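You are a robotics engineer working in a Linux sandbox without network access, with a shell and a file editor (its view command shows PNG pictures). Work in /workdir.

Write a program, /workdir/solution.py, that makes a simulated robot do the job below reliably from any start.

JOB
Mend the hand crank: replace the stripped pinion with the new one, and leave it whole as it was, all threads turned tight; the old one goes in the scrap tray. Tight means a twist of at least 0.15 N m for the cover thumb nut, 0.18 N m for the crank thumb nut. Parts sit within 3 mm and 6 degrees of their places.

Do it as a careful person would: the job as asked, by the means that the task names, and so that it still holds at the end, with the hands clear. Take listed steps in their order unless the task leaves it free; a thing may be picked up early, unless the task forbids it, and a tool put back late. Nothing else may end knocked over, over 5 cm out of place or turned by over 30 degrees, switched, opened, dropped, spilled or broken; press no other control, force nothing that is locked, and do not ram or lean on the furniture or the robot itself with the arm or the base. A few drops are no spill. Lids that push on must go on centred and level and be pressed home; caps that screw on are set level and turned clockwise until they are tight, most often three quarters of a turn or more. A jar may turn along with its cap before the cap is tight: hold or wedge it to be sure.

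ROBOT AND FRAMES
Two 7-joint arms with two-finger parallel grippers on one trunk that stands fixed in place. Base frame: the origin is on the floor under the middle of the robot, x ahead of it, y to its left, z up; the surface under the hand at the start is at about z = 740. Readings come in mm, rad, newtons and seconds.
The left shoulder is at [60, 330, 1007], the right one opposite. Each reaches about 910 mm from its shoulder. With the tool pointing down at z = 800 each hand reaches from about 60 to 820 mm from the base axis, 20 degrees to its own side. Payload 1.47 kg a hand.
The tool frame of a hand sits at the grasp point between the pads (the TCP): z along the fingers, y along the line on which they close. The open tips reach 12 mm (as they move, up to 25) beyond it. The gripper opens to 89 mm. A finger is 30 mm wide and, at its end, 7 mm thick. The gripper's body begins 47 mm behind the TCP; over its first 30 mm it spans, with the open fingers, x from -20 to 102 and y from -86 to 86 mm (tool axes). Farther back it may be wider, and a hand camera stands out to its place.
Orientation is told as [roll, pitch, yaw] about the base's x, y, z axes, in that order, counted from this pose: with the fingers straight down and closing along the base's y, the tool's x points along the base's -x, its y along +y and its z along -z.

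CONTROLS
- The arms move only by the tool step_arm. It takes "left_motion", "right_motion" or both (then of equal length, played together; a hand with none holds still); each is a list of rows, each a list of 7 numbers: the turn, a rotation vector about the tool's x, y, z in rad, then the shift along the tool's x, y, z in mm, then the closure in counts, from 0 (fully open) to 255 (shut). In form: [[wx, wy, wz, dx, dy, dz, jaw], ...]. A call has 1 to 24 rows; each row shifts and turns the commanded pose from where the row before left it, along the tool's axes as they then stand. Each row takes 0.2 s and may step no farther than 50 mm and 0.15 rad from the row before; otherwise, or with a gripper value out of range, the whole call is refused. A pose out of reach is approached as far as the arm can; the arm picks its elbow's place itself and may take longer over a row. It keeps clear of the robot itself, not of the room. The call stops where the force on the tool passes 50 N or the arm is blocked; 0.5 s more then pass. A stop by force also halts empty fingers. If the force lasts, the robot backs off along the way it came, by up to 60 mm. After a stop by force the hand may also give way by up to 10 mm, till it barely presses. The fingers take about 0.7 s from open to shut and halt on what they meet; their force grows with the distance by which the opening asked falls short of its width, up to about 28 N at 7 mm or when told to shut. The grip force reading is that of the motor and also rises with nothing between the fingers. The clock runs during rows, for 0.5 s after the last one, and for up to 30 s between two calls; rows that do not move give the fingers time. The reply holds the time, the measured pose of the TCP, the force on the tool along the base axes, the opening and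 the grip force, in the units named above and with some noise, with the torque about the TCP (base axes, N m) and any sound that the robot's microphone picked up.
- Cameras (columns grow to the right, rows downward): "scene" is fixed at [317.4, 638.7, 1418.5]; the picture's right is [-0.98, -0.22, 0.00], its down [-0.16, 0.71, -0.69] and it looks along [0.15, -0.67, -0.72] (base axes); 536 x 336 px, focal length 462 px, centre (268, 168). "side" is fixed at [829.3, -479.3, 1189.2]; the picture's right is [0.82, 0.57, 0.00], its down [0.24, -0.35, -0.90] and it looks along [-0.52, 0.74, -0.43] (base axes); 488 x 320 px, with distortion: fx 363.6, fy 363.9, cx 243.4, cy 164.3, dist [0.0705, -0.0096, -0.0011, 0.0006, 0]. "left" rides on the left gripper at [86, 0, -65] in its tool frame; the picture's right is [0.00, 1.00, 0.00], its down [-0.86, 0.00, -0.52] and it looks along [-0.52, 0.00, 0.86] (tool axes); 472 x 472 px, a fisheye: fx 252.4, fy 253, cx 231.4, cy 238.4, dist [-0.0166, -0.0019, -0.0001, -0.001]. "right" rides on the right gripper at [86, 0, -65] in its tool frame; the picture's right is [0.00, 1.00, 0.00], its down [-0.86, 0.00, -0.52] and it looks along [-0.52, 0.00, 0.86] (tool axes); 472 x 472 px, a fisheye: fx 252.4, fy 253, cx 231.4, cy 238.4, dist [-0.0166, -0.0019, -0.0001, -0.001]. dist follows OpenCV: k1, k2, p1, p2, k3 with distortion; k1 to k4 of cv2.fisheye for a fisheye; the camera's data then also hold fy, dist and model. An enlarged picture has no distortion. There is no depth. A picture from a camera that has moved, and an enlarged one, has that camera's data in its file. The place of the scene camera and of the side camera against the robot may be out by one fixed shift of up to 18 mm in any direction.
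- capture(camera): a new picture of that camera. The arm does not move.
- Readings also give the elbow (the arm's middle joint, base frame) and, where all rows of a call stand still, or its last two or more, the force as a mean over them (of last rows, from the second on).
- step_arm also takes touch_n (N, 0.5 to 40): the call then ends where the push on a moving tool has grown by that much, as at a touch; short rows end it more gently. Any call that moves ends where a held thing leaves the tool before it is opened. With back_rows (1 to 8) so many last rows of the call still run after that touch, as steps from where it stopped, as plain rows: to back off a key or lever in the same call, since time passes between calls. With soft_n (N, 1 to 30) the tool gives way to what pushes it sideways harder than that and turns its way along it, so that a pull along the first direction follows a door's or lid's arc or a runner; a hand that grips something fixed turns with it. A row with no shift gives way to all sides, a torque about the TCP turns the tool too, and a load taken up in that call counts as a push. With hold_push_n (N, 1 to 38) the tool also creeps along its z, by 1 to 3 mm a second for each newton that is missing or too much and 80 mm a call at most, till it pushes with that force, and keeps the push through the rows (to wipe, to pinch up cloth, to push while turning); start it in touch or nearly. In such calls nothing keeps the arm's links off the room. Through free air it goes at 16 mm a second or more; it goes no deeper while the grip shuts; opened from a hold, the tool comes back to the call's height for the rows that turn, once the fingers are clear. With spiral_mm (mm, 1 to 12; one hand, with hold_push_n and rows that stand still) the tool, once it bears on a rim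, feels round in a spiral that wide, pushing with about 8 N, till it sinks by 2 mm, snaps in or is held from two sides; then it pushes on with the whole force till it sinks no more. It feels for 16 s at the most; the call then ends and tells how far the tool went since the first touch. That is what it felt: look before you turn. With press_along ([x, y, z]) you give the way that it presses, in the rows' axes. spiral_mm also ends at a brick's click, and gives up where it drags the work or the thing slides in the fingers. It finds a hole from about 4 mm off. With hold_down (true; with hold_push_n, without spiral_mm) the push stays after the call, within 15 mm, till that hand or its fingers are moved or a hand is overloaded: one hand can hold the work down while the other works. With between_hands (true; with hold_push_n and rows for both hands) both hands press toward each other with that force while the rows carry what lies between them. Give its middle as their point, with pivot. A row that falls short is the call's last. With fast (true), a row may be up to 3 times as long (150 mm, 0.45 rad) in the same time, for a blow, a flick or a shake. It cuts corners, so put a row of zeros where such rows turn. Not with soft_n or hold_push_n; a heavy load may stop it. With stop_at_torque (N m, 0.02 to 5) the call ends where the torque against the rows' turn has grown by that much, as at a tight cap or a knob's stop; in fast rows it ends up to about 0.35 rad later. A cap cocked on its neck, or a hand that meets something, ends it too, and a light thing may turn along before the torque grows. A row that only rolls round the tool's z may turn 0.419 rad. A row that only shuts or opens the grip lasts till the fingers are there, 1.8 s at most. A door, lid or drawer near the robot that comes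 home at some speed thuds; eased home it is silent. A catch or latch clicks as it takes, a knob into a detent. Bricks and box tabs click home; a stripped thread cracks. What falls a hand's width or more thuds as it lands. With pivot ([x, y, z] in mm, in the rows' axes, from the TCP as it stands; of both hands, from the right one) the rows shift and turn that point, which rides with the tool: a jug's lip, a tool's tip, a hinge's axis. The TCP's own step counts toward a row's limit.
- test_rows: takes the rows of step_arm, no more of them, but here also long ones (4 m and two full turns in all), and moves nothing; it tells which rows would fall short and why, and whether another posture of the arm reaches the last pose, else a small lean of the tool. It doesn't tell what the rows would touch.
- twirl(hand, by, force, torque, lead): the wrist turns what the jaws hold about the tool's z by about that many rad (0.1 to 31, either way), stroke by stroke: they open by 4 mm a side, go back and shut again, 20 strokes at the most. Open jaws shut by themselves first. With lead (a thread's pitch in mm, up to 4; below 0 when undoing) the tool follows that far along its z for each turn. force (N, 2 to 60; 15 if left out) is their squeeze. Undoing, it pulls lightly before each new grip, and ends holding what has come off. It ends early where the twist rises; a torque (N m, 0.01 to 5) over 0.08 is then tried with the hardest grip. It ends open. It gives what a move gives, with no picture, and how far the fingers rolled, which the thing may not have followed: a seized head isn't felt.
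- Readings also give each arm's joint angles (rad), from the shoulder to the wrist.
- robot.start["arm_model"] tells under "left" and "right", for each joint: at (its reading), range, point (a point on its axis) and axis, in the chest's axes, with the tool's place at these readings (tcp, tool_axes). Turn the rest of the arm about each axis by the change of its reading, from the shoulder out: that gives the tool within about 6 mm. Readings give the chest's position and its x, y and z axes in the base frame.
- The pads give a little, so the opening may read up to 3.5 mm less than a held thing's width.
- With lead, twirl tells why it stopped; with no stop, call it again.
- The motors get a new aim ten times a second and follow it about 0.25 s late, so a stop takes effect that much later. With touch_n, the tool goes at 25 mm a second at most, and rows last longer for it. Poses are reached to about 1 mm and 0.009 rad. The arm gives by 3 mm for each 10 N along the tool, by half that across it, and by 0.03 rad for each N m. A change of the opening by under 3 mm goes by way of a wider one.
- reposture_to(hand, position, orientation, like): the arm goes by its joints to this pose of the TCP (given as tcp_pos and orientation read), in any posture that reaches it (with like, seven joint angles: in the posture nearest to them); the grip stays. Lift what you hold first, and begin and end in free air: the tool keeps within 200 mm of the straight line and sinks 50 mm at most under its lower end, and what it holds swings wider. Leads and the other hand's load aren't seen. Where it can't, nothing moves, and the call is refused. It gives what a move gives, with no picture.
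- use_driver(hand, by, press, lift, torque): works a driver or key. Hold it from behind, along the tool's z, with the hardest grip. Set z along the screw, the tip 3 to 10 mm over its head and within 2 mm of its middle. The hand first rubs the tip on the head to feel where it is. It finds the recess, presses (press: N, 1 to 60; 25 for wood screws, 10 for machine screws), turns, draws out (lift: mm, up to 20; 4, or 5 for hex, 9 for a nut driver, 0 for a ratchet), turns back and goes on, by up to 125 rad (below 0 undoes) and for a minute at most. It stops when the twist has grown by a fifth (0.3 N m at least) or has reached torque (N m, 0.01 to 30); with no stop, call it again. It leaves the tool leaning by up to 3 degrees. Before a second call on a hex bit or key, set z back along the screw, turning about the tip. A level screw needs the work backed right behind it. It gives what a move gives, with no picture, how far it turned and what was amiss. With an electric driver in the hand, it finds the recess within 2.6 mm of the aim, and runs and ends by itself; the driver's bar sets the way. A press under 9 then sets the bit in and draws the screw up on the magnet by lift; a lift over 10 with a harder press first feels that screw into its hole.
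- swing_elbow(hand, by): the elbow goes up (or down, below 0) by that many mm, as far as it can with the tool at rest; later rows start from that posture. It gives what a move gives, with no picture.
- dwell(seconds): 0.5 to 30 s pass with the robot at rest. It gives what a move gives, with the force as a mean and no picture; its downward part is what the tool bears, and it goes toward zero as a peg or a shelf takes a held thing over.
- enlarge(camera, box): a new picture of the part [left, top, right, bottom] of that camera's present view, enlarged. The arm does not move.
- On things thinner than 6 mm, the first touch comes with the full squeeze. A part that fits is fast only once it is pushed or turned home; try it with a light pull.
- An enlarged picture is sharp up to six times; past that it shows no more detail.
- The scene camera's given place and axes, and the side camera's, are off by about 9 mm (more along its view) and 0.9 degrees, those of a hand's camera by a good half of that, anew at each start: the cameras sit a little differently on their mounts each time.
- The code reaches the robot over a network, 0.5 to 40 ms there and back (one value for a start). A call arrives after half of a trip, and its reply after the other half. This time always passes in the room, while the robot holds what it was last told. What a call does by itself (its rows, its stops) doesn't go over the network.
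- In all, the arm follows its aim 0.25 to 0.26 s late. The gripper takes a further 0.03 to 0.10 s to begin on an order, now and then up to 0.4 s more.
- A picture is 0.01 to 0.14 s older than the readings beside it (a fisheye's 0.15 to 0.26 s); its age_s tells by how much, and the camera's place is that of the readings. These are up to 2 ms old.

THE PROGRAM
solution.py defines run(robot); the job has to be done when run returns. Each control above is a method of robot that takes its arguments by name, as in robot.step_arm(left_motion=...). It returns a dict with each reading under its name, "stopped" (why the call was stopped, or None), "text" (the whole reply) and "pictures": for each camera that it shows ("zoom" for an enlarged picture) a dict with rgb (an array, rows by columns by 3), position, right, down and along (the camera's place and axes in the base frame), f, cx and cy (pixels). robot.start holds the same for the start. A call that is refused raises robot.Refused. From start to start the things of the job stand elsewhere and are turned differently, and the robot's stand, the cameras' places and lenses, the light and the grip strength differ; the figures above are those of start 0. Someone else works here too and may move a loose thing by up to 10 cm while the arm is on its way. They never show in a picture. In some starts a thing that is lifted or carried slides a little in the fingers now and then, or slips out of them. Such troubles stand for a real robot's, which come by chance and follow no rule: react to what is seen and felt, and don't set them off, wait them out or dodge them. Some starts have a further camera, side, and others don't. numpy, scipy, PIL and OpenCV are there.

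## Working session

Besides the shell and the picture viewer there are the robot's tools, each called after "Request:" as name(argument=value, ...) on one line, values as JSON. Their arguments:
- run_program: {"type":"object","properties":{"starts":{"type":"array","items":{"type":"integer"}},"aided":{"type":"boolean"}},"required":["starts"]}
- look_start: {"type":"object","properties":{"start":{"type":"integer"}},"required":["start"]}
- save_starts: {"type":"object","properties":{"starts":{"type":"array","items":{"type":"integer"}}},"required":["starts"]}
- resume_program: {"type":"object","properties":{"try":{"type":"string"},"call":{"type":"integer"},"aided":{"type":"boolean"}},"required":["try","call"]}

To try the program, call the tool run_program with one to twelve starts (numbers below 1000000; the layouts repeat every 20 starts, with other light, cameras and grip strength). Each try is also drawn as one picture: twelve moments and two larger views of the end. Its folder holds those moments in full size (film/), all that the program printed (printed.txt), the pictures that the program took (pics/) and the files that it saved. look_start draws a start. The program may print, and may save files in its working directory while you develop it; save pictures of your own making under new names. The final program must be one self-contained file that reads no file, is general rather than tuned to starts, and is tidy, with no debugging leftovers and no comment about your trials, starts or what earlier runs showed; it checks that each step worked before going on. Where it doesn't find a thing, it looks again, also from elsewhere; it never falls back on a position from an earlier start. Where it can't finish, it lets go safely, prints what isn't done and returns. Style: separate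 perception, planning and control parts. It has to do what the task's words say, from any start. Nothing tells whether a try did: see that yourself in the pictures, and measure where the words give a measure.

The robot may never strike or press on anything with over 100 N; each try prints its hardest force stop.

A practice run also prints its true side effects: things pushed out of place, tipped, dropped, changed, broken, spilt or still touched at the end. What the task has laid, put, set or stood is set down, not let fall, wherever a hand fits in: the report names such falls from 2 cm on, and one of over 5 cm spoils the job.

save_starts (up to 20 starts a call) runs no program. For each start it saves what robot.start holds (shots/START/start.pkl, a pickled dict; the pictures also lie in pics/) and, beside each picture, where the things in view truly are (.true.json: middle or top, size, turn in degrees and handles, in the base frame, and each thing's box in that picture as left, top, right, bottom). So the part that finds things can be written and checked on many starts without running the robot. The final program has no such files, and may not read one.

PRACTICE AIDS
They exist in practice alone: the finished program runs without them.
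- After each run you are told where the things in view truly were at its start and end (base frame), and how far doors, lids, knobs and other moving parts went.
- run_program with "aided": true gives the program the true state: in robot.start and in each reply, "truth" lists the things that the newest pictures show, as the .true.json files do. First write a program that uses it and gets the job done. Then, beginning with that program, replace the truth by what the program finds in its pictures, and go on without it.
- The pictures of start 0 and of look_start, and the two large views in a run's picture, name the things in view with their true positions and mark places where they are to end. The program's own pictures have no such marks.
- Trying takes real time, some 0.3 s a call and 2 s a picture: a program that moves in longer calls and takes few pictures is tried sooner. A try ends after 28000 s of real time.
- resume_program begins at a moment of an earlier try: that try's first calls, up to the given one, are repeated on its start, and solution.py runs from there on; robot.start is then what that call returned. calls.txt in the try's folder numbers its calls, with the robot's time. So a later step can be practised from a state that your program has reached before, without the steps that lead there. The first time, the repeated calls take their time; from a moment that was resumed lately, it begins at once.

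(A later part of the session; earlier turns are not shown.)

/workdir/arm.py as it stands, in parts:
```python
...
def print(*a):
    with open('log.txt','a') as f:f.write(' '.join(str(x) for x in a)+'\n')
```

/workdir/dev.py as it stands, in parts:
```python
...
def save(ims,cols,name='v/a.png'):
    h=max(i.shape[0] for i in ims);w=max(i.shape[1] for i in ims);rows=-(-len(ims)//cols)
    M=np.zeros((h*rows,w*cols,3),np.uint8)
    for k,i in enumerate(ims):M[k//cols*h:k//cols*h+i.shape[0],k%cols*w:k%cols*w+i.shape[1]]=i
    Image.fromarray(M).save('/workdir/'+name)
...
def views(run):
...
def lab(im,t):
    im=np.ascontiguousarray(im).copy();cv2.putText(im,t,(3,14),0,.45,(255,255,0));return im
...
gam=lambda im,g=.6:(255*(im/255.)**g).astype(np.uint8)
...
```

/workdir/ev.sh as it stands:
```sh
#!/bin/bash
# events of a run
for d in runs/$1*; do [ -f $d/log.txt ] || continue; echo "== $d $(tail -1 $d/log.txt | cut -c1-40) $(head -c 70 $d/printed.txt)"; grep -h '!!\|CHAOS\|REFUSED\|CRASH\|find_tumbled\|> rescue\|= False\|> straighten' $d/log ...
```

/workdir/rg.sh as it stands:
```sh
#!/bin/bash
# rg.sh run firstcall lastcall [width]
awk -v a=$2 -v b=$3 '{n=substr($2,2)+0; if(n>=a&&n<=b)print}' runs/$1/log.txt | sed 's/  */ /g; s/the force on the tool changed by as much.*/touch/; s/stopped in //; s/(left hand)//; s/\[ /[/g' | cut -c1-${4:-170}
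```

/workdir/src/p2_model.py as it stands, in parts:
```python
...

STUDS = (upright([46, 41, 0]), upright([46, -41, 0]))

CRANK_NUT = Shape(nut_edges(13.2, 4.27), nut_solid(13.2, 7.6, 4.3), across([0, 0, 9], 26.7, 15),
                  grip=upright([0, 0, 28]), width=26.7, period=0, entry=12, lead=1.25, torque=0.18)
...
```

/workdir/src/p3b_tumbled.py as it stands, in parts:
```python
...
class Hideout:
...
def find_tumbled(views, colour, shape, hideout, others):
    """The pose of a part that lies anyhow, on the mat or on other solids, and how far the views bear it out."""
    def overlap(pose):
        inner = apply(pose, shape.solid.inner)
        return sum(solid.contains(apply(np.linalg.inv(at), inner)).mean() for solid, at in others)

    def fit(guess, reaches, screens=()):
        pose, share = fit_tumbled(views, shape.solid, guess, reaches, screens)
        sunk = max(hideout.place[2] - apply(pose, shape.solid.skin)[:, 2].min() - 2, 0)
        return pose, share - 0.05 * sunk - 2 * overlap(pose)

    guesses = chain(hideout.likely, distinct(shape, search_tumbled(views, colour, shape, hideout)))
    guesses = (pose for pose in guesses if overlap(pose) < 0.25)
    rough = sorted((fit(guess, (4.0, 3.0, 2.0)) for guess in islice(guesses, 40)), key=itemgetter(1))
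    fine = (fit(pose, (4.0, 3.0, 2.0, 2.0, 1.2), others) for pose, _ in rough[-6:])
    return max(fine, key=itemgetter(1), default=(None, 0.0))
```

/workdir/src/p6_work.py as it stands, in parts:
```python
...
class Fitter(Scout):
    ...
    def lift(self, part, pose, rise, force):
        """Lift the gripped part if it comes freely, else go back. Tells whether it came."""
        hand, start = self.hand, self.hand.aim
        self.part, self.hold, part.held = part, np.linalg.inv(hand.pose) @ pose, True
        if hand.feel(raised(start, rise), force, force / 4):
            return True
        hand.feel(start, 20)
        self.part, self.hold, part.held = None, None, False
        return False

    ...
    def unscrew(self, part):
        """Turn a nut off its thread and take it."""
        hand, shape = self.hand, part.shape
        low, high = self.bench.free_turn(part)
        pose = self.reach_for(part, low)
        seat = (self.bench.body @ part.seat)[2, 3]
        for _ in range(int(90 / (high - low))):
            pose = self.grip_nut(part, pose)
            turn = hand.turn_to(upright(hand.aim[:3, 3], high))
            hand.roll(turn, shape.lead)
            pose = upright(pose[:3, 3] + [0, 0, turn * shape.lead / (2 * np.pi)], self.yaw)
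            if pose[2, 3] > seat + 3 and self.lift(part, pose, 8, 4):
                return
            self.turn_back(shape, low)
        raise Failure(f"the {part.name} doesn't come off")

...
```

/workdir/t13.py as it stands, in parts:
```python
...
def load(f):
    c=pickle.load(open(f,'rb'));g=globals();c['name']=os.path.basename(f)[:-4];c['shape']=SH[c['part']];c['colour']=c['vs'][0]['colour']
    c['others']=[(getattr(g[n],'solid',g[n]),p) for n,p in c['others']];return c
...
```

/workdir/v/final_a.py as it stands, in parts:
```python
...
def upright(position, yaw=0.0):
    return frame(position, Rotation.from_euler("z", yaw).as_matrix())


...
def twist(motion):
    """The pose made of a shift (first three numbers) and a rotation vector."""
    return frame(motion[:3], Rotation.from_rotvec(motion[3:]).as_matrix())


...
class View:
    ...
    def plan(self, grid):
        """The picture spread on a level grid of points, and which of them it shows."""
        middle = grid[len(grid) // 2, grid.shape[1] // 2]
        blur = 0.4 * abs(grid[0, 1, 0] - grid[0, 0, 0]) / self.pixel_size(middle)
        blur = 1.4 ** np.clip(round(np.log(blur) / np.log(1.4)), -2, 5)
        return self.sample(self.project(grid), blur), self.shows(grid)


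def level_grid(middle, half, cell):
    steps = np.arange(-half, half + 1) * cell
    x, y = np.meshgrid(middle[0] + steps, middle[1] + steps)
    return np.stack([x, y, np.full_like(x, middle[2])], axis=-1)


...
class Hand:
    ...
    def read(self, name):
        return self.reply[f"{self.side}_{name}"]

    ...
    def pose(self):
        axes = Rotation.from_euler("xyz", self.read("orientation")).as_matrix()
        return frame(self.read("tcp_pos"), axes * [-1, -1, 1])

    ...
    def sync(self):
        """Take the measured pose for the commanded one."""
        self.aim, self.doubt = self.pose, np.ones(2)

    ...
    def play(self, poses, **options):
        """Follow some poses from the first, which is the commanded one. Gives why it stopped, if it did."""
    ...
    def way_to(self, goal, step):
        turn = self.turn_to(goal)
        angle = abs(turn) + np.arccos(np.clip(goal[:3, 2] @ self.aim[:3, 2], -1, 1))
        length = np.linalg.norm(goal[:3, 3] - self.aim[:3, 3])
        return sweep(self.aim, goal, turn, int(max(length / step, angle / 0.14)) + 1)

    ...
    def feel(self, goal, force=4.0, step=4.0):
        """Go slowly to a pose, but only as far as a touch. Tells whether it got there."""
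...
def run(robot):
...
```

```bash
cd /workdir && python3 - <<'EOF'
import re
p='src/p6_work.py';s=open(p).read()
s=s.replace("""        hand.feel(start, 20)
        self.part, self.hold, part.held = None, None, False""","""        if hand.play(hand.way_to(start, 4.0), touch_n=20):
            hand.sync()
        self.part, self.hold, part.held = None, None, False""")
s=s.replace("if pose[2, 3] > seat + 3 and self.lift(part, pose, 8, 4):","if pose[2, 3] > seat + (THREAD_TURNS - 0.6) * shape.lead and self.lift(part, pose, 8, 4):")
open(p,'w').write(s)
p='src/p2_model.py';s=open(p).read()
s=s.replace("STUDS = (upright([46, 41, 0]), upright([46, -41, 0]))\n","STUDS = (upright([46, 41, 0]), upright([46, -41, 0]))\nTHREAD_TURNS = 6\n")
open(p,'w').write(s)
EOF
./ev.sh 027_start75 600; grep -n "> rescue" runs/027_start75/log.txt | tail -3; ./ev.sh 027_start64 900 | tail -12
```

```text
== runs/027_start75  316.1 #223 END cpu 33 Stopped: the crank thumb nut can't be put down. Not done: taking off t

#115 crank nut row 1/6 (461 269 854(1 misses) ; #152 v27 H47 m=0.84 err 4 tilt 1/180 z54; #152 rescue; #168 < set_down = False; #175 < set_down = False; #182 < set_down = False; #189 < set_down = False
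#189 !! park Failure the crank nut can't be put down in recover/rescue/park; #196 < set_down = False; #203 < set_down = False; #211 < set_down = False; #219 < set_down = False
#219 !! park Failure the crank nut can't be put down in give_up/park
164: 214.4 #152  > rescue crank thumb nut []
== runs/027_start64  776.1 #551 END cpu 141 Stopped: the hand can't get at the cover thumb nut. Not done: taking o

#145 crank arm row 1/7 (623 105 854; #170 v27 H47 m=0.77 err 2 tilt 85/87 z13; #170 rescue
#382 cover nut row 0/8 (691 62 835; #406 v59 H88 m=0.42 err 47 tilt 17/90 z60(1 misses) ; #430 v67 H88 m=0.57 err 3 tilt 125/90 z60; #442 v71 H88 m=0.40 err 21 tilt 114/0 z54(1 misses) ; #470 v79 H58 m=0.60 err 42 tilt 80/90 z60(1 misses) ; #496 v87 H47 m=0.42 err 28 tilt 12/90 z60(2 misses) ; #537 v99 H47 m=0.53 err 104 tilt 88/90 z60(1 misses) ; #549 rescue
#549 !! rescue Failure the hand can't get at the cover nut in recover/rescue
```

```bash
cd /workdir && ./rg.sh 027_start75 152 176 200; python3 - <<'EOF'
import pickle
f=open('/workdir/runs/027_start75/tumbled.pkl','rb')
while 1:
    try:d=pickle.load(f);print(d['ids'],d['part'],d['place'])
    except EOFError:break
EOF
```

```text
 214.4 #152 < find_tumbled v27 CRANK_NUT [408. 285.] H47 m=0.84 err 4 tilt 1/180 z54 = (442.0 282.0 795.0 | -0.0 -1.2 -2.5)
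 214.4 #152 > rescue crank thumb nut []
 223.0 #153 . r1 [409.6, 280.6, 919.7] [-0. -0. 1.81] F [-0.2, 0.3, -0.4] T 0.01 w 37.8 j [0.4 -0.3 -0.2 -1.1] 
 225.2 #154 . r8 [440.7, 282.1, 872.1] [-0. 0.02 2.84] F [0.6, -0.4, -0.2] T 0.02 w 37.8 j [0.2 -0.2 -0.1 -0.2] 
 225.9 #155 . r1 [441.2, 282.2, 866.6] [-0. 0.02 2.84] F [-0.5, -0.5, 0.9] T -0.02 w 37.8 j [0.2 -0.1 -0.1 -0.2] 
 226.6 #156 . r1 touch=4.0 [441.4, 281.9, 865.4] [-0. 0.02 2.84] F [0.3, -0.1, 0.1] T 0.0 w 37.8 j [0.2 -0.1 -0.1 -0.2] 
 228.5 #157 . r4 touch=4.0 [441.2, 281.9, 834.1] [-0. 0.02 2.84] F [0.4, 1.2, 0.2] T -0.01 w 37.8 j [0.3 -0.1 -0.1 -0.2] 
 230.2 #158 . r6 touch=3.0 [440.6, 281.9, 826.9] [-0. 0.02 2.84] F [0.8, 0.4, 0.2] T 0.0 w 37.8 j [0.3 -0. -0.1 -0.2] 
 231.3 #159 . r1 [440.9, 281.8, 826.8] [-0. 0.02 2.84] F [-1.0, 0.5, 1.1] T -0.01 w 26.6 j [0.2 -0.1 -0.1 -0.2] 
 231.3 #159 > lift crank thumb nut (441.9 281.6 795.0 | -0.0 -1.2 -2.5) 15 12
 233.1 #160 . r6 touch=12 [441.3, 281.7, 841.5] [-0. 0.02 2.84] F [-0.4, -0.3, -1.4] T -0.01 w 26.6 j [0.2 -0.1 -0.1 -0.2] 
 233.1 #160 < lift = True
 233.1 #160 > park 
 233.1 #160 < parking CRANK_NUT (0.2 0.1 -31.8 | 0.2 0.2 14.8) 26.60 (441.2 281.9 841.4 | 0. = [[374. 359. 752.] -0.30]
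 233.1 #160 > set_down [374. 359. 752.] -0.30
 233.9 #161 . r1 [440.3, 282.0, 868.8] [-0. 0.02 2.84] F [0.2, -0.6, -0.2] T 0.04 w 26.6 j [0.2 -0.2 -0.1 -0.2] 
 235.5 #162 . r5 [373.1, 359.2, 838.0] [0. 0.01 2.84] F [-0.1, -0.8, -1.7] T 0.0 w 26.6 j [0.2 -0.3 -0.3 -0.3] 
 236.2 #163 . r1 [373.0, 360.4, 809.5] [0. 0.01 2.84] F [0.4, 0.1, -0.7] T 0.01 w 26.6 j [0.2 -0.2 -0.3 -0.3] 
 237.3 #165 < fit_gripped v31 CRANK_NUT (373.3 360.1 778.0 | -0.0 -0.2 -2.5) = [(373.2 359.4 777.7 | -0.0 -0.1 -2.5) 0.85]
 237.3 #165 < check_hold = True
 238.7 #166 . r3 touch=4.0 [373.4, 359.9, 790.2] [-0. 0. 2.84] F [0.3, 0.1, -0.5] T 0.03 w 26.6 j [0.2 -0.1 -0.3 -0.3] 
 240.8 #167 . r8 touch=3.0 [374.6, 360.1, 781.7] [-0. 0. 2.84] F [-0.3, -0.5, -0.3] T -0.02 w 26.6 j [0.2 -0.1 -0.3 -0.3] 
 242.3 #168 . r3 touch=10 [374.5, 360.0, 805.4] [-0. 0. 2.84] F [0.1, 0.0, 0.0] T 0.02 w 26.6 j [0.2 -0.2 -0.3 -0.3] 
 242.3 #168 < set_down = False
 242.3 #168 < parking CRANK_NUT (0.3 -0.6 -32.1 | 0.2 0.2 14.8) 26.60 (374.3 359.9 805.4 | 0 = [[390. 423. 752.] -0.30]
 242.3 #168 > set_down [390. 423. 752.] -0.30
 243.1 #169 . r1 [374.2, 359.9, 818.3] [-0. 0. 2.84] F [0.2, -0.2, -0.2] T 0.0 w 26.6 j [0.2 -0.2 -0.3 -0.3] 
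 244.4 #170 . r3 [389.9, 424.2, 810.6] [-0. 0. 2.84] F [-0.4, -0.4, -0.7] T 0.0 w 26.6 j [0.1 -0.1 -0.4 -0.5] 
 245.4 #172 < fit_gripped v32 CRANK_NUT (390.2 423.2 778.6 | 0.3 -0.1 -2.8) = [(390.0 423.5 778.7 | 0.3 -0.2 -2.8) 0.87]
 245.4 #172 < check_hold = True
 246.8 #173 . r3 touch=4.0 [389.7, 423.0, 790.0] [-0. 0. 2.84] F [-0.2, -0.4, -1.5] T -0.01 w 26.6 j [0.1 -0.1 -0.4 -0.5] 
 249.0 #174 . r8 touch=3.0 [390.1, 423.3, 781.5] [-0. 0. 2.84] F [0.0, -0.2, 0.1] T -0.04 w 26.6 j [0.1 -0. -0.4 -0.6] 
 250.5 #175 . r4 touch=10 [389.9, 423.0, 805.5] [-0. 0. 2.84] F [0.0, -0.8, -1.1] T -0.03 w 26.6 j [0.1 -0.1 -0.4 -0.5] 
 250.5 #175 < set_down = False
 250.5 #175 < parking CRANK_NUT (0.1 -0.4 -32.0 | 0.2 0.1 14.8) 26.60 (390.0 423.2 805.3 | 0 = [[438. 455. 752.] -0.31]
 250.5 #175 > set_down [438. 455. 752.] -0.31
 251.3 #176 . r1 [389.5, 423.3, 818.6] [-0. 0. 2.84] F [-0.4, 0.4, 0.0] T 0.02 w 26.6 j [0.1 -0.2 -0.4 -0.5] 
[23, 24, 25, 26] crank thumb nut [426.96226415 334.20754717 752.        ]
[27, 28, 29, 30] crank thumb nut [408.20344316 284.69958061 752.        ]
```

```bash
cd /workdir && cat t13.py; sed -n 1,25p t7.py; cat dev.py | head -50; ls cases; cat sv.py
```

```text
import sys,time,os,resource
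os.environ['OMP_NUM_THREADS']=os.environ['OPENBLAS_NUM_THREADS']='1'
exec(open('/workdir/dev.py').read());cv2.setNumThreads(1)
SH={'crank thumb nut':CRANK_NUT,'cover thumb nut':COVER_NUT,'crank arm':CRANK_ARM,'gear cover':COVER,'stripped pinion':PINION,'new pinion':PINION}
def load(f):
    c=pickle.load(open(f,'rb'));g=globals();c['name']=os.path.basename(f)[:-4];c['shape']=SH[c['part']];c['colour']=c['vs'][0]['colour']
    c['others']=[(getattr(g[n],'solid',g[n]),p) for n,p in c['others']];return c
def vs(c):return [View(dict(v['picture'],rgb=cv2.imdecode(v['picture']['rgb'],1)),v['mount'],v['hand'],v['opening']) for v in c['vs']]
def err(c,p):
    t=c['t']
    if not t or p is None:return 'none'
    return 'z%.0f t%.0f/%.0f y%.0f e%.0f'%(t['centre'][2]-c['place'][2],t.get('tilt') or 0,np.degrees(tilt_of(p)),0 if c['shape'].small else np.degrees(wrap(yaw_of(p)-np.radians(t['yaw']))),np.linalg.norm(apply(p,c['shape'].solid.middle)-t['centre']))
def thumb(c,V,p,k=1,n=220):
    sh=c['shape'];v=V[k];s=3;im=cv2.resize(gam(v.picture['rgb']),None,fx=s,fy=s)
    for q in v.project(apply(p,sh.solid.contour(apply(np.linalg.inv(p),v.camera[:3,3])).points)):cv2.circle(im,tuple((q*s).astype(int)),2,(255,0,255),-1)
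    q=(v.project(apply(p,sh.solid.middle))*s).astype(int);h=int(s*(26 if sh.small else 80)/v.pixel_size(p[:3,3]))
    im=cv2.copyMakeBorder(im,h,h,h,h,0);q=np.clip(q,0,np.array(im.shape[1::-1])-2*h-1)
    return lab(fitin(im[q[1]:q[1]+2*h,q[0]:q[0]+2*h],n),c['name'])
def likely(c):
    if 'likely' in c or not c['others']:return []
    seat=c['others'][0][1]@[p for p in Bench().parts if p.name==c['part']][0].seat;sh=c['shape']
    return [raised(seat,r) for r in np.arange(0,sh.entry+6,5) if distance(apply(seat,sh.solid.middle),c['place'])<c['reach']+10]
def one(f):
    c=load(f);V=vs(c);t0=time.time();p,m=find_tumbled(V,c['colour'],c['shape'],Hideout(c['place'],c['reach'],c['rise'],c.get('likely') or likely(c)),c['others'])
    print(c['name'],c['part'][:7].replace(' ','_'),'m=%.2f'%m,err(c,p),'%.0fs'%(time.time()-t0),flush=True)
    return None if p is None else thumb(c,V,p)
if __name__=='__main__':
    from multiprocessing import Pool
    flt=eval('lambda c:'+sys.argv[2]);fs=[f for f in sorted(glob.glob('/workdir/cases/'+sys.argv[1])) if flt(load(f))]
    with Pool(2) as P:ims=[i for i in P.map(one,fs,1) if i is not None]
    save(ims,7)
import time,sys,os
exec(open('/workdir/dev.py').read())
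SH={'crank thumb nut':CRANK_NUT,'cover thumb nut':COVER_NUT,'crank arm':CRANK_ARM,'gear cover':COVER,'stripped pinion':PINION,'new pinion':PINION}
def loadall(f):
    out=[]
    if os.path.exists(f):
      with open(f,'rb') as h:
        while True:
            try:out.append(pickle.load(h))
            except EOFError:break
    return out
def cases(pat):
    for d in sorted(glob.glob('/workdir/runs/'+pat)):
        r=d.split('/')[-1];T_=loadall(d+'/tumbled.pkl')
        if r.startswith('024'):
            V=views(r);ids=[i for i,v in V.items() if v.tag=='drop']
            for k in range(0,len(ids),4):
                vs=[V[i] for i in ids[k:k+4]];name=vs[0].d['stack'][0][5:];cam=vs[0].camera[:3,3]
                t=min((t for v in vs for t in v.d['truth'] if t['name']==name),key=lambda t:distance(t['centre'],cam))
                yield dict(run=r,vs=vs,part=name,place=at_height(np.array(t['centre'])+[9,-7,0],vs[0].d['floor']),reach=14+.3*SH[name].solid.extent,rise=3.,others=[],t=t)
        elif T_:
            V=views(r)
            for c in T_:
                vs=[V[i] for i in c['ids']];g=globals()
                c['others']=[(getattr(g[n],'solid',g[n]),p) for n,p in c['others']]
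import glob,pickle
for f in sorted(glob.glob('/workdir/src/p[1-4]*.py')): exec(compile(open(f).read(),f,'exec'))
from PIL import Image
DOWN=np.diag([-1.,1,-1])
def load(d):return pickle.load(open(d+'/log.pkl','rb'))
def tool_of(p):return frame(p['tcp'],Rotation.from_euler('xyz',p['ori']).as_matrix()@DOWN)
def mk(p,mount=np.eye(4)):return View(p,mount,(tool_of(p),p['width']))
def T(L,name):
    for p in L:
        for t in p['truth'] or []:
            if t['name']==name:return t
def draw(view,edges,pose,scale=2,img=None,col=(255,0,255)):
    im=cv2.resize(np.ascontiguousarray(view.picture['rgb']),None,fx=scale,fy=scale,interpolation=cv2.INTER_CUBIC) if img is None else img
    P=apply(pose,edges.points);u=edges.facing(pose,view.camera[:3,3])&view.shows(P)
    for q in view.project(P[u]):cv2.circle(im,tuple(np.round((q*scale-.5)*8).astype(int)),int(8*max(1,scale*.6)),col,-1,cv2.LINE_AA,3)
    return im
def ortho(view,pose,z,mid,half,cell,tick=10):
    g=level_grid([*mid,z],int(half/cell),cell);g=g[::-1]
    im=np.clip(np.exp(view.sample(view.project(apply(pose,g))))-20,0,255)
    im=(255*(im/255)**.7).astype(np.uint8).copy();n=len(g)
    for k in range(-200,200,tick):
        c=int(round((k-g[0,0,0])/cell));r=int(round((g[0,0,1]-k)/cell))
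        if 0<=c<n:cv2.putText(im,str(k),(c-8,12),0,.35,(0,255,255))
        if 0<=r<n:cv2.putText(im,str(k),(0,r+3),0,.35,(0,255,255))
        for k2 in range(-200,200,tick):
            r=int(round((g[0,0,1]-k2)/cell))
            if 0<=c<n and 0<=r<n:cv2.drawMarker(im,(c,r),(255,0,0),0,5)
    return im
def save(ims,cols,name='v/a.png'):
    h=max(i.shape[0] for i in ims);w=max(i.shape[1] for i in ims);rows=-(-len(ims)//cols)
    M=np.zeros((h*rows,w*cols,3),np.uint8)
    for k,i in enumerate(ims):M[k//cols*h:k//cols*h+i.shape[0],k%cols*w:k%cols*w+i.shape[1]]=i
    Image.fromarray(M).save('/workdir/'+name)
np.set_printoptions(precision=2,suppress=True,linewidth=200)

def views(run):
    out={}
    with open('/workdir/runs/%s/views.pkl'%run,'rb') as f:
        while True:
            try:d=pickle.load(f)
            except EOFError:break
            d['picture']['rgb']=cv2.imdecode(d['picture']['rgb'],1)
            v=View(d['picture'],d['mount'],d['hand'],d['opening']);v.d=d;v.run=run;v.tag='/'.join(x.split(':')[0] for x in d['stack']);v.step=d['step'];out[d['id']]=v
    return out
def lab(im,t):
    im=np.ascontiguousarray(im).copy();cv2.putText(im,t,(3,14),0,.45,(255,255,0));return im
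def PP(p):
    return '(%.2f %.2f %.2f | %.1f %.1f %.1f)'%(*p[:3,3],*np.degrees(Rotation.from_matrix(p[:3,:3]).as_euler('xyz')))
gam=lambda im,g=.6:(255*(im/255.)**g).astype(np.uint8)
def fitin(im,n=380):
024_21_021.pkl
024_26_021.pkl
024_26_027.pkl
024_27_021.pkl
024_27_027.pkl
024_27_041.pkl
024_27_055.pkl
024_27_061.pkl
024_27_067.pkl
024_27_073.pkl
025_29_079.pkl
025_31_039.pkl
025_31_043.pkl
025_31_047.pkl
025_31_051.pkl
025_31_057.pkl
025_31_061.pkl
025_31_065.pkl
025_31_069.pkl
025_31_073.pkl
025_31_079.pkl
025_31_116.pkl
025_32_112.pkl
026_40_021.pkl
026_40_044.pkl
026_40_063.pkl
026_40_079.pkl
026_41_020.pkl
026_41_056.pkl
026_41_060.pkl
026_41_113.pkl
026_41_117.pkl
026_41_150.pkl
026_42_023.pkl
026_42_049.pkl
026_42_069.pkl
026_42_113.pkl
026_42_117.pkl
026_42_146.pkl
026_42_150.pkl
026_43_020.pkl
026_43_055.pkl
026_43_059.pkl
026_43_086.pkl
026_43_090.pkl
026_43_094.pkl
026_43_098.pkl
026_43_102.pkl
026_43_106.pkl
026_43_110.pkl
026_43_116.pkl
026_43_123.pkl
026_44_018.pkl
026_44_056.pkl
026_44_060.pkl
026_44_102.pkl
026_44_106.pkl
026_44_110.pkl
026_44_114.pkl
026_44_118.pkl
026_44_122.pkl
026_44_126.pkl
026_44_130.pkl
026_44_134.pkl
026_44_138.pkl
026_44_142.pkl
026_44_146.pkl
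026_44_150.pkl
026_44_156.pkl
026_44_165.pkl
026_44_169.pkl
026_44_173.pkl
026_44_177.pkl
026_44_181.pkl
026_44_185.pkl
026_44_189.pkl
026_44_193.pkl
026_44_197.pkl
026_44_201.pkl
026_44_205.pkl
026_44_209.pkl
026_44_213.pkl
026_44_219.pkl
026_44_223.pkl
026_44_227.pkl
026_44_231.pkl
026_44_235.pkl
026_44_239.pkl
026_44_243.pkl
026_44_247.pkl
026_44_251.pkl
026_44_255.pkl
026_44_259.pkl
026_44_263.pkl
026_44_267.pkl
026_44_324.pkl
026_45_023.pkl
026_45_030.pkl
026_45_041.pkl
026_45_045.pkl
026_45_049.pkl
026_45_053.pkl
026_45_057.pkl
026_45_061.pkl
026_45_065.pkl
026_45_069.pkl
026_45_073.pkl
026_45_077.pkl
026_45_081.pkl
026_45_085.pkl
026_45_089.pkl
026_45_103.pkl
026_45_107.pkl
026_45_128.pkl
026_45_132.pkl
026_45_149.pkl
026_45_153.pkl
026_45_157.pkl
026_45_161.pkl
026_45_165.pkl
026_45_169.pkl
026_45_173.pkl
026_45_177.pkl
026_45_181.pkl
026_45_185.pkl
026_45_189.pkl
026_45_193.pkl
026_45_197.pkl
026_45_203.pkl
026_45_207.pkl
026_45_211.pkl
026_45_215.pkl
026_45_219.pkl
026_45_223.pkl
026_45_227.pkl
026_45_231.pkl
026_45_235.pkl
026_45_239.pkl
026_45_243.pkl
026_45_247.pkl
026_45_251.pkl
026_46_019.pkl
026_46_023.pkl
026_46_052.pkl
026_46_066.pkl
026_46_070.pkl
026_46_089.pkl
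026_46_093.pkl
026_46_097.pkl
026_46_101.pkl
026_46_105.pkl
026_46_109.pkl
026_46_113.pkl
026_46_117.pkl
026_46_121.pkl
026_46_127.pkl
026_46_131.pkl
026_46_135.pkl
026_46_139.pkl
026_46_143.pkl
026_46_147.pkl
026_46_151.pkl
026_46_155.pkl
026_46_159.pkl
026_46_163.pkl
026_46_167.pkl
026_46_171.pkl
026_46_175.pkl
026_46_179.pkl
026_46_183.pkl
026_46_191.pkl
026_46_199.pkl
026_46_207.pkl
026_46_215.pkl
026_46_223.pkl
026_46_231.pkl
026_46_239.pkl
026_47_021.pkl
026_47_059.pkl
026_47_063.pkl
026_47_077.pkl
026_48_027.pkl
026_48_034.pkl
026_48_038.pkl
026_48_042.pkl
026_48_046.pkl
026_48_050.pkl
026_48_054.pkl
026_48_058.pkl
026_48_062.pkl
026_53_019.pkl
026_53_059.pkl
026_53_063.pkl
026_53_067.pkl
026_53_071.pkl
026_53_085.pkl
026_54_020.pkl
026_54_035.pkl
026_54_039.pkl
026_54_043.pkl
026_54_047.pkl
026_54_051.pkl
026_54_055.pkl
026_54_059.pkl
026_54_063.pkl
026_54_067.pkl
026_55_027.pkl
026_55_031.pkl
026_55_035.pkl
import sys
exec(open('/workdir/dev.py').read())
V=views(sys.argv[1]);ids=eval(sys.argv[2]);sc=float(sys.argv[4]) if len(sys.argv)>4 else .67
save([lab(cv2.resize(V[i].picture['rgb'],None,fx=sc,fy=sc,interpolation=cv2.INTER_AREA),'%d s%d %s'%(i,V[i].step,V[i].tag.split('/')[-1])) for i in ids if i in V],int(sys.argv[3]))
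```

```bash
cd /workdir && for d in runs/028_*; do echo $d $(grep -c capture $d/calls.txt) $(grep -c enlarge $d/calls.txt) $(grep capture $d/calls.txt | awk '{printf "%d ", $2}'); done; cat t14.py | head -30; grep -l "slipped" runs/0*/log.txt | wc -l;  grep -H "slipped" runs/02[0-9]*/log.txt | cut -c1-170
```

```text
runs/028_start100 6 112 8 12 16 20 472 504
runs/028_start101 8 118 8 13 16 20 466 470 549 579
runs/028_start102 6 112 9 13 16 20 464 496
runs/028_start103 6 112 10 14 17 22 477 509
runs/028_start104 4 64 8 12 15 19
runs/028_start105 6 112 8 12 15 20 476 507
runs/028_start106 6 114 8 12 15 19 461 493
runs/028_start107 6 114 9 13 16 21 486 520
runs/028_start108 6 114 8 13 15 20 459 491
runs/028_start109 6 112 10 14 17 21 476 510
__name__='m'
exec(open('/workdir/t13.py').read())
def solid(q):
    hub,blk,bx,b0,b1,r0,r1,r2,r3,top,zb,zt,zk=q
    a=np.degrees(np.arcsin(min(blk/hub,.99)))
    return Solid([(arc(hub),1,15),(arc(hub-1),0,16),(np.vstack([[[bx,-blk],[bx,blk]],arc(hub-1,0,0,a,-a),[[bx,-blk]]]),int(zk),16),
      (np.vstack([[-6,-b0],[-6,b0],arc(b1,-72,0,90,270),[-6,-b0]]),int(zb),int(zt)),
      *((arc(np.interp(z+2,(12,30,46,62),(r0,r1,r2,r3)),-72),z,min(z+4,int(top))) for z in range(int(zt),int(top),4))],[(arc(4.25),0,16)])
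R=lambda *e:Rotation.from_euler('xyz',e,degrees=True).as_matrix()
C=[]
for n,g in(('026_48_027',frame([560,184.5,764.3],R(-87.1,-3.8,-69.8))),('026_48_034',frame([529,350,764],R(-88,-4,-25.5))),('026_54_043',frame([390.46,36.88,828.6],R(0,-8,-85.4))),('026_45_041',frame([532.4,216.2,778.4],R(88.1,-15.3,-128.5))),('026_42_150',frame([498,213.5,827.5],R(-1,-6,-114.9))),('024_26_027',None),('024_27_027',None)):
    c=load('/workdir/cases/%s.pkl'%n);V=vs(c)
    if g is None:g=find_tumbled(V,c['colour'],c['shape'],c['place'],c['reach'],c['rise'],c['others'])[0]
    C.append((V,fit_tumbled(V,c['shape'].solid,g,(3,2,1.2))))
print([round(x[1][1],2) for x in C])
def ev(q):
    s=solid(q);return np.array([fit_tumbled(V,s,p,(2,1.2))[1] for V,(p,m) in C])
q=np.array([13,12,32,10.2,8.4,6.2,8.8,10,8,62,4,12,4.]);st=np.array([.4]*9+[1]*4);best=ev(q);print(best)
for it in range(2):
  for k in range(len(q)):
    for d in(1,-1):
        while True:
            t=q.copy();t[k]+=d*st[k];e=ev(t)
            if e.mean()>best.mean()+.001:q,best=t,e
            else:break
  print(q,best,flush=True)
10
runs/025_start31/log.txt: 308.6 #226    !! set_down Lost a part slipped out of the fingers in take_off/park/set_down
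runs/025_start31/log.txt: 551.4 #373     !! set_down Lost a part slipped out of the fingers in recover/rescue/park/set_down
runs/025_start32/log.txt: 905.5 #689    !! slide_on Lost a part slipped out of the fingers in screw_on/bring/slide_on
runs/026_start44/log.txt:1134.9 #586    !! slide_on Lost a part slipped out of the fingers in fit/bring/slide_on
runs/026_start44/log.txt:1971.3 #798    !! slide_on Lost a part slipped out of the fingers in fit/bring/slide_on
runs/026_start44/log.txt:4042.7 #1465    !! slide_on Lost a part slipped out of the fingers in screw_on/bring/slide_on
runs/026_start45/log.txt: 163.2 #115    !! set_down Lost a part slipped out of the fingers in take_off/park/set_down
runs/027_start67/log.txt: 213.3 #146    !! lift Lost a part slipped out of the fingers in recover/rescue/lift
runs/027_start67/log.txt: 928.3 #614    !! slide_on Lost a part slipped out of the fingers in fit/bring/slide_on
runs/027_start78/log.txt: 997.0 #692    !! slide_on Lost a part slipped out of the fingers in fit/bring/slide_on
```

```bash
cd /workdir && cat > t15.py <<'EOF'
exec(open('/workdir/dev.py').read())
ims=[]
for run in('027_start61','027_start63','027_start78'):
    V=views(run);ids=[i for i,v in V.items() if 'survey' in v.tag and 'locate' in v.tag][-2:]
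    d=V[ids[0]].d;print(run,ids,d['low'],d['high'],d['stack'],[(t['name'],np.round(t['centre']),t.get('tilt')) for i in ids for t in V[i].d['truth'] if t['centre'][2]<756 and 'short' not in t['name'] and 'board' not in t['name'] or 'leafl' in t['name']])
    for i in ids:
        g=level_grid([(d['low'][0]+d['high'][0])/2+100,(d['low'][1]+d['high'][1])/2,746],520,1.)[:,370:700]
        t,s=V[i].plan(g);im=(np.clip(np.exp(t)-20,0,255)*(s[...,None]*.7+.3)).astype(np.uint8)
        ims.append(lab(gam(im.transpose(1,0,2)[::-1,::-1],.8),run[-2:]+' %d'%i))
ims=[cv2.resize(i,None,fx=.7,fy=.7,interpolation=cv2.INTER_AREA) for i in ims]
save(ims,2)
EOF
python3 t15.py
```

```text
Traceback (most recent call last):
  File "/workdir/t15.py", line 5, in <module>
    d=V[ids[0]].d;print(run,ids,d['low'],d['high'],d['stack'],[(t['name'],np.round(t['centre']),t.get('tilt')) for i in ids for t in V[i].d['truth'] if t['centre'][2]<756 and 'short' not in t['name'] and 'board' not in t['name'] or 'leafl' in t['name']])
                                                                                                                                                        ~^^^^^^^^^^
KeyError: 'centre'
```

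View /workdir/v/a.png

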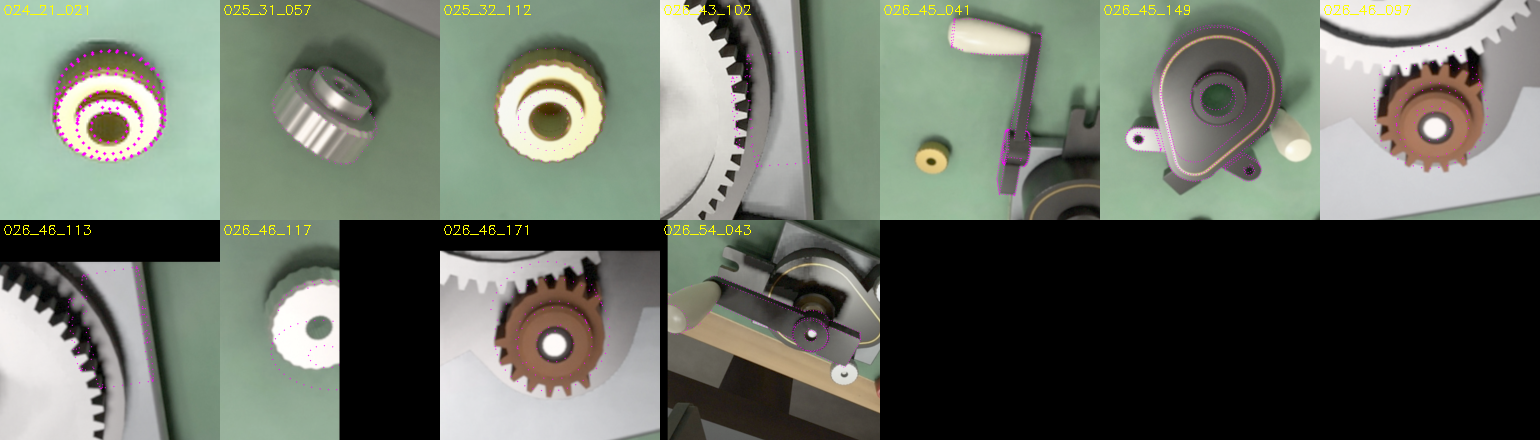

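```bash
cd /workdir && sed -i "s/if t\['centre'\]\[2\]<756 and/if 'centre' in t and (t['centre'][2]<756 and/; s/or 'leafl' in t\['name'\]\]/or 'leafl' in t['name'])]/" t15.py && python3 t15.py
```

```text
027_start61 [406, 407] [ 279. -300.] [577. 480.] ['recover:new pinion', 'locate:new pinion', 'survey'] [('new pinion', array([609.,  41., 748.]), 180), ('hand crank leaflet', array([727.,  93., 873.]), 0), ('new pinion', array([609.,  41., 748.]), 180), ('hand crank leaflet', array([727.,  93., 873.]), 0)]
027_start63 [345, 346] [ 277. -200.] [575. 580.] ['recover:cover thumb nut', 'locate:cover thumb nut', 'survey'] [('cover thumb nut', array([612., 189., 747.]), 0), ('hand crank leaflet', array([721., 217., 873.]), 0), ('cover thumb nut', array([612., 189., 747.]), 0), ('hand crank leaflet', array([721., 217., 873.]), 0)]
027_start78 [141, 142] [ 278. -250.] [576. 528.] ['recover:cover thumb nut', 'locate:cover thumb nut', 'survey'] [('cover thumb nut', array([610., 150., 747.]), 0), ('hand crank leaflet', array([718., 169., 873.]), 0), ('cover thumb nut', array([610., 150., 747.]), 0), ('hand crank leaflet', array([718., 169., 873.]), 0)]
```

View /workdir/v/a.png

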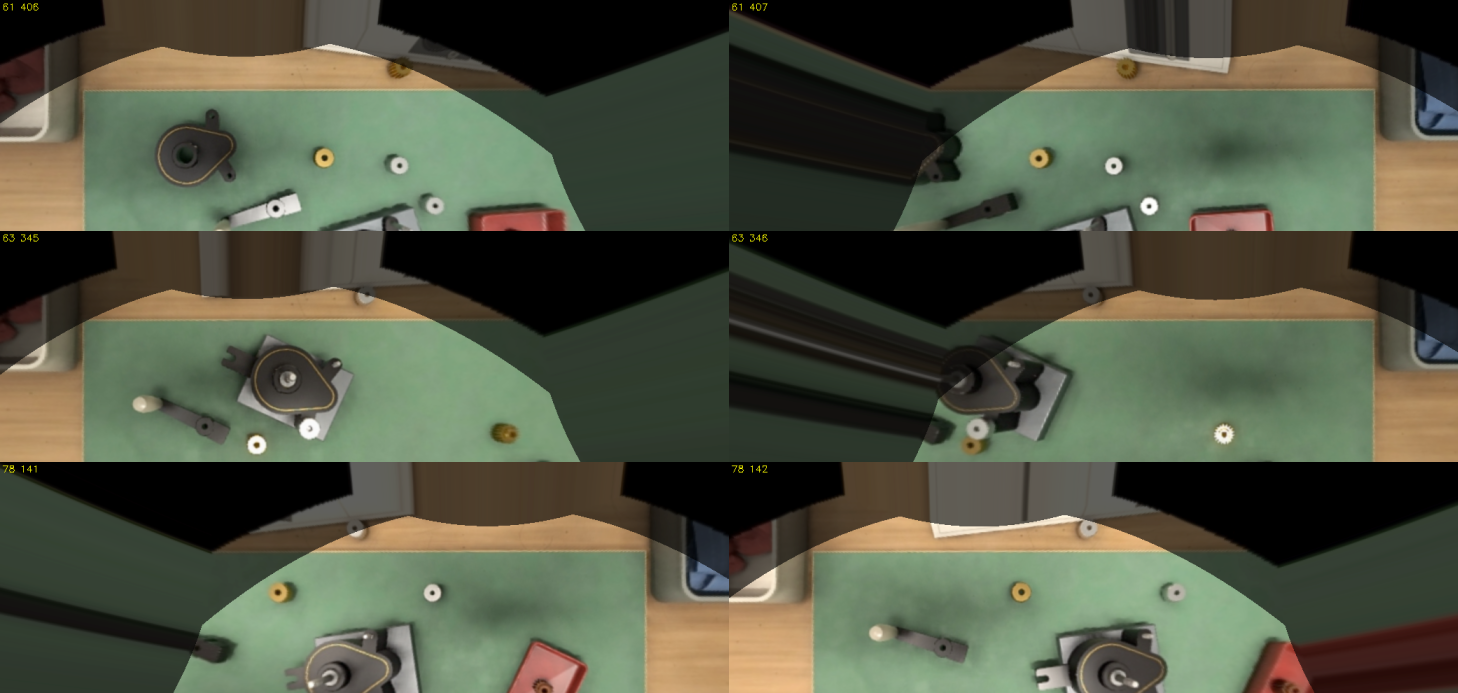

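```bash
cd /workdir && python3 - <<'EOF'
import re
def sub(p,a,b):
    s=open(p).read();assert s.count(a)==1,(p,a,s.count(a));open(p,'w').write(s.replace(a,b))
sub('src/p3b_tumbled.py',"""    fine = (fit(pose, (4.0, 3.0, 2.0, 2.0, 1.2), others) for pose, _ in rough[-6:])
    return max(fine, key=itemgetter(1), default=(None, 0.0))
""","""    fine = (fit(pose, (4.0, 3.0, 2.0, 2.0, 1.2), others) for pose, _ in rough[-6:])
    best = max(fine, key=itemgetter(1), default=(None, 0.0))
    if shape.small and best[1] > 0:
        rim = shape.grips[0][0]
        overturned = best[0] @ rim @ twist([0, 0, 0, np.pi, 0, 0]) @ np.linalg.inv(rim)
        best = max(best, fit(overturned, (2.0, 2.0, 1.2), others), key=itemgetter(1))
    return best
""")
EOF
cat > ex.py <<'EOF'
import sys,os
exec(open('/workdir/dev.py').read())
def loadall(f):
    out=[]
    if os.path.exists(f):
      with open(f,'rb') as h:
        while True:
            try:out.append(pickle.load(h))
            except EOFError:break
    return out
for d in sorted(glob.glob('/workdir/runs/'+sys.argv[1])):
    V={v['id']:v for v in loadall(d+'/views.pkl')};r=d.split('/')[-1];n=0
    for c in loadall(d+'/tumbled.pkl'):
        c['vs']=[V[i] for i in c['ids']]
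        ts=[t for v in c['vs'] for t in v['truth'] or [] if t['name']==c['part'] and 'centre' in t]
        if c['part'].startswith('cover thumb'):
            oth=[p[:3,3]+[0,0,7] for nm,p in c['others'] if nm=='COVER_NUT'];ts=[t for t in ts if all(np.linalg.norm(o-t['centre'])>6 for o in oth)]
        c['t']=ts[0] if ts else None
        c['near']=bool(ts) and np.abs(np.array(ts[0]['centre'])-c['place'])[:2].max()<c['reach']
        n+=1
        if n<45 or c['near']:pickle.dump(c,open('/workdir/cases/%s_%s_%03d.pkl'%(r[:3],r.split('start')[1],c['ids'][0]),'wb'))
EOF
python3 ex.py '027_*'; ls cases | grep -c ^027; time python3 t13.py '027_*' "c['near'] and c['shape'].small" | sort | awk '{printf "%s%s", $0, (NR%2?" | ":"\n")}'
```

```text
218
027_60_023 crank_t m=0.72 z7 t180/179 y0 e1 8s | 027_60_030 crank_t m=0.89 z14 t90/90 y0 e1 7s
027_60_101 new_pin m=0.81 z12 t90/92 y0 e1 6s | 027_60_107 new_pin m=0.81 z12 t90/91 y0 e1 6s
027_60_141 cover_t m=0.81 z13 t90/90 y0 e1 7s | 027_60_166 cover_t m=0.76 z7 t180/180 y0 e1 7s
027_61_023 crank_t m=0.89 z7 t0/0 y0 e0 7s | 027_61_061 cover_t m=0.86 z7 t0/0 y0 e0 7s
027_63_023 crank_t m=0.88 z7 t0/1 y0 e1 7s | 027_64_067 cover_t m=0.56 z60 t90/139 y0 e2 8s
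027_67_023 crank_t m=0.85 z11 t42/42 y0 e1 8s | 027_67_029 crank_t m=0.89 z11 t42/42 y0 e1 8s
027_67_057 cover_t m=0.88 z7 t0/1 y0 e1 7s | 027_67_073 cover_t m=0.86 z7 t0/1 y0 e1 6s
027_67_100 strippe m=0.69 z8 t0/5 y0 e2 6s | 027_67_115 new_pin m=0.79 z8 t0/0 y0 e1 6s
027_68_023 crank_t m=0.79 z7 t180/179 y0 e1 7s | 027_68_048 cover_t m=0.88 z7 t0/0 y0 e1 6s
027_68_064 cover_t m=0.85 z7 t0/1 y0 e0 7s | 027_68_083 strippe m=0.59 z8 t0/176 y0 e1 6s
027_68_100 new_pin m=0.76 z8 t0/1 y0 e1 6s | 027_68_136 cover_t m=0.88 z7 t0/0 y0 e0 6s
027_68_178 crank_t m=0.88 z7 t0/0 y0 e0 7s | 027_73_023 crank_t m=0.88 z7 t0/1 y0 e0 7s
027_73_074 cover_t m=0.89 z54 t0/1 y0 e0 8s | 027_73_105 strippe m=0.73 z34 t0/5 y0 e1 8s
027_73_132 cover_t m=0.87 z10 t45/45 y0 e1 7s | 027_73_156 cover_t m=0.85 z7 t0/1 y0 e0 7s
027_73_184 crank_t m=0.89 z14 t90/90 y0 e1 7s | 027_73_190 crank_t m=0.87 z7 t0/1 y0 e1 7s
027_74_043 cover_t m=0.88 z7 t0/0 y0 e1 7s | 027_78_031 crank_t m=0.89 z78 t3/3 y0 e1 8s
027_78_077 cover_t m=0.81 z12 t63/62 y0 e1 7s | 027_78_098 strippe m=0.64 z8 t0/2 y0 e1 6s
027_78_113 new_pin m=0.80 z8 t0/1 y0 e1 6s | 
real	2m8.967s
user	4m3.470s
sys	0m1.087s
```

```bash
cd /workdir && time python3 t13.py '027_*' "not c['near'] and c['shape'].small" | sort > v/far.txt; awk '{split($3,a,"="); if(a[2]>0.44)print}' v/far.txt | awk '{printf "%s%s", $0, (NR%2?" | ":"\n")}'; wc -l v/far.txt
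```

```text
027_61_092 new_pin m=0.45 z-4 t180/64 y0 e294 7s | 027_61_104 new_pin m=0.51 z-4 t180/55 y0 e232 6s
027_61_120 new_pin m=0.46 z-4 t180/108 y0 e241 5s | 027_61_124 new_pin m=0.53 z-4 t180/72 y0 e294 6s
027_61_128 new_pin m=0.46 z-4 t180/102 y0 e295 6s | 027_61_142 new_pin m=0.47 z-4 t180/90 y0 e234 6s
027_61_150 new_pin m=0.45 z-4 t180/43 y0 e244 6s | 027_61_162 new_pin m=0.52 z-4 t180/90 y0 e299 8s
027_61_208 new_pin m=0.45 z-4 t180/76 y0 e230 7s | 027_63_055 cover_t m=0.54 z-5 t0/110 y0 e140 6s
027_63_063 cover_t m=0.55 z-5 t0/112 y0 e127 6s | 027_63_071 cover_t m=0.46 z-5 t0/81 y0 e169 7s
027_63_083 cover_t m=0.48 z-5 t0/60 y0 e154 6s | 027_63_097 cover_t m=0.59 z-5 t0/119 y0 e139 10s
027_63_105 cover_t m=0.51 z-5 t0/101 y0 e119 7s | 027_63_125 cover_t m=0.45 z-5 t0/53 y0 e211 8s
027_63_147 cover_t m=0.56 z-5 t0/113 y0 e139 8s | 027_63_159 cover_t m=0.47 z-5 t0/84 y0 e167 5s
027_63_171 cover_t m=0.46 z-5 t0/107 y0 e171 7s | 027_63_179 cover_t m=0.54 z-5 t0/59 y0 e197 7s
027_63_197 cover_t m=0.59 z-5 t0/114 y0 e140 6s | 027_64_079 cover_t m=0.56 z60 t90/79 y0 e43 7s
027_64_099 cover_t m=0.52 z60 t90/90 y0 e107 7s | 027_73_093 strippe m=0.48 z34 t0/21 y0 e16 7s
027_73_097 strippe m=0.45 z34 t0/58 y0 e34 7s | 027_73_101 strippe m=0.50 z34 t0/65 y0 e122 6s
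027_74_083 cover_t m=0.46 z-699 t0/76 y0 e790 9s | 027_74_133 cover_t m=0.51 z-699 t0/92 y0 e782 9s
027_74_159 cover_t m=0.47 z-699 t0/89 y0 e777 8s | 027_75_027 crank_t m=0.84 z54 t180/1 y0 e4 9s
027_78_163 cover_t m=0.46 z-5 t0/63 y0 e165 10s | 027_78_171 cover_t m=0.55 z-5 t0/116 y0 e149 8s
027_78_183 cover_t m=0.57 z-5 t0/83 y0 e149 6s | 027_78_187 cover_t m=0.51 z-5 t0/101 y0 e157 5s
158 v/far.txt
real	9m22.050s
user	18m13.027s
sys	0m4.024s
```

```bash
cd /workdir && python3 t13.py '027_*' "c['name'][4:] in '75_027 64_067 68_083 61_124 61_162 63_055 63_097 63_147 64_079 64_099 74_133 78_171 78_183 73_101'" | sort | cut -c1-50 | paste - -
```

```text
027_61_124 new_pin m=0.53 z-4 t180/72 y0 e294 6s	027_61_162 new_pin m=0.52 z-4 t180/90 y0 e299 8s
027_63_055 cover_t m=0.54 z-5 t0/110 y0 e140 9s	027_63_097 cover_t m=0.59 z-5 t0/119 y0 e139 7s
027_63_147 cover_t m=0.56 z-5 t0/113 y0 e139 7s	027_64_067 cover_t m=0.56 z60 t90/139 y0 e2 7s
027_64_079 cover_t m=0.56 z60 t90/79 y0 e43 7s	027_64_099 cover_t m=0.52 z60 t90/90 y0 e107 7s
027_68_083 strippe m=0.59 z8 t0/176 y0 e1 7s	027_73_101 strippe m=0.50 z34 t0/65 y0 e122 6s
027_74_133 cover_t m=0.51 z-699 t0/92 y0 e782 8s	027_75_027 crank_t m=0.84 z54 t180/1 y0 e4 9s
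027_78_171 cover_t m=0.55 z-5 t0/116 y0 e149 8s	027_78_183 cover_t m=0.57 z-5 t0/83 y0 e149 7s
```

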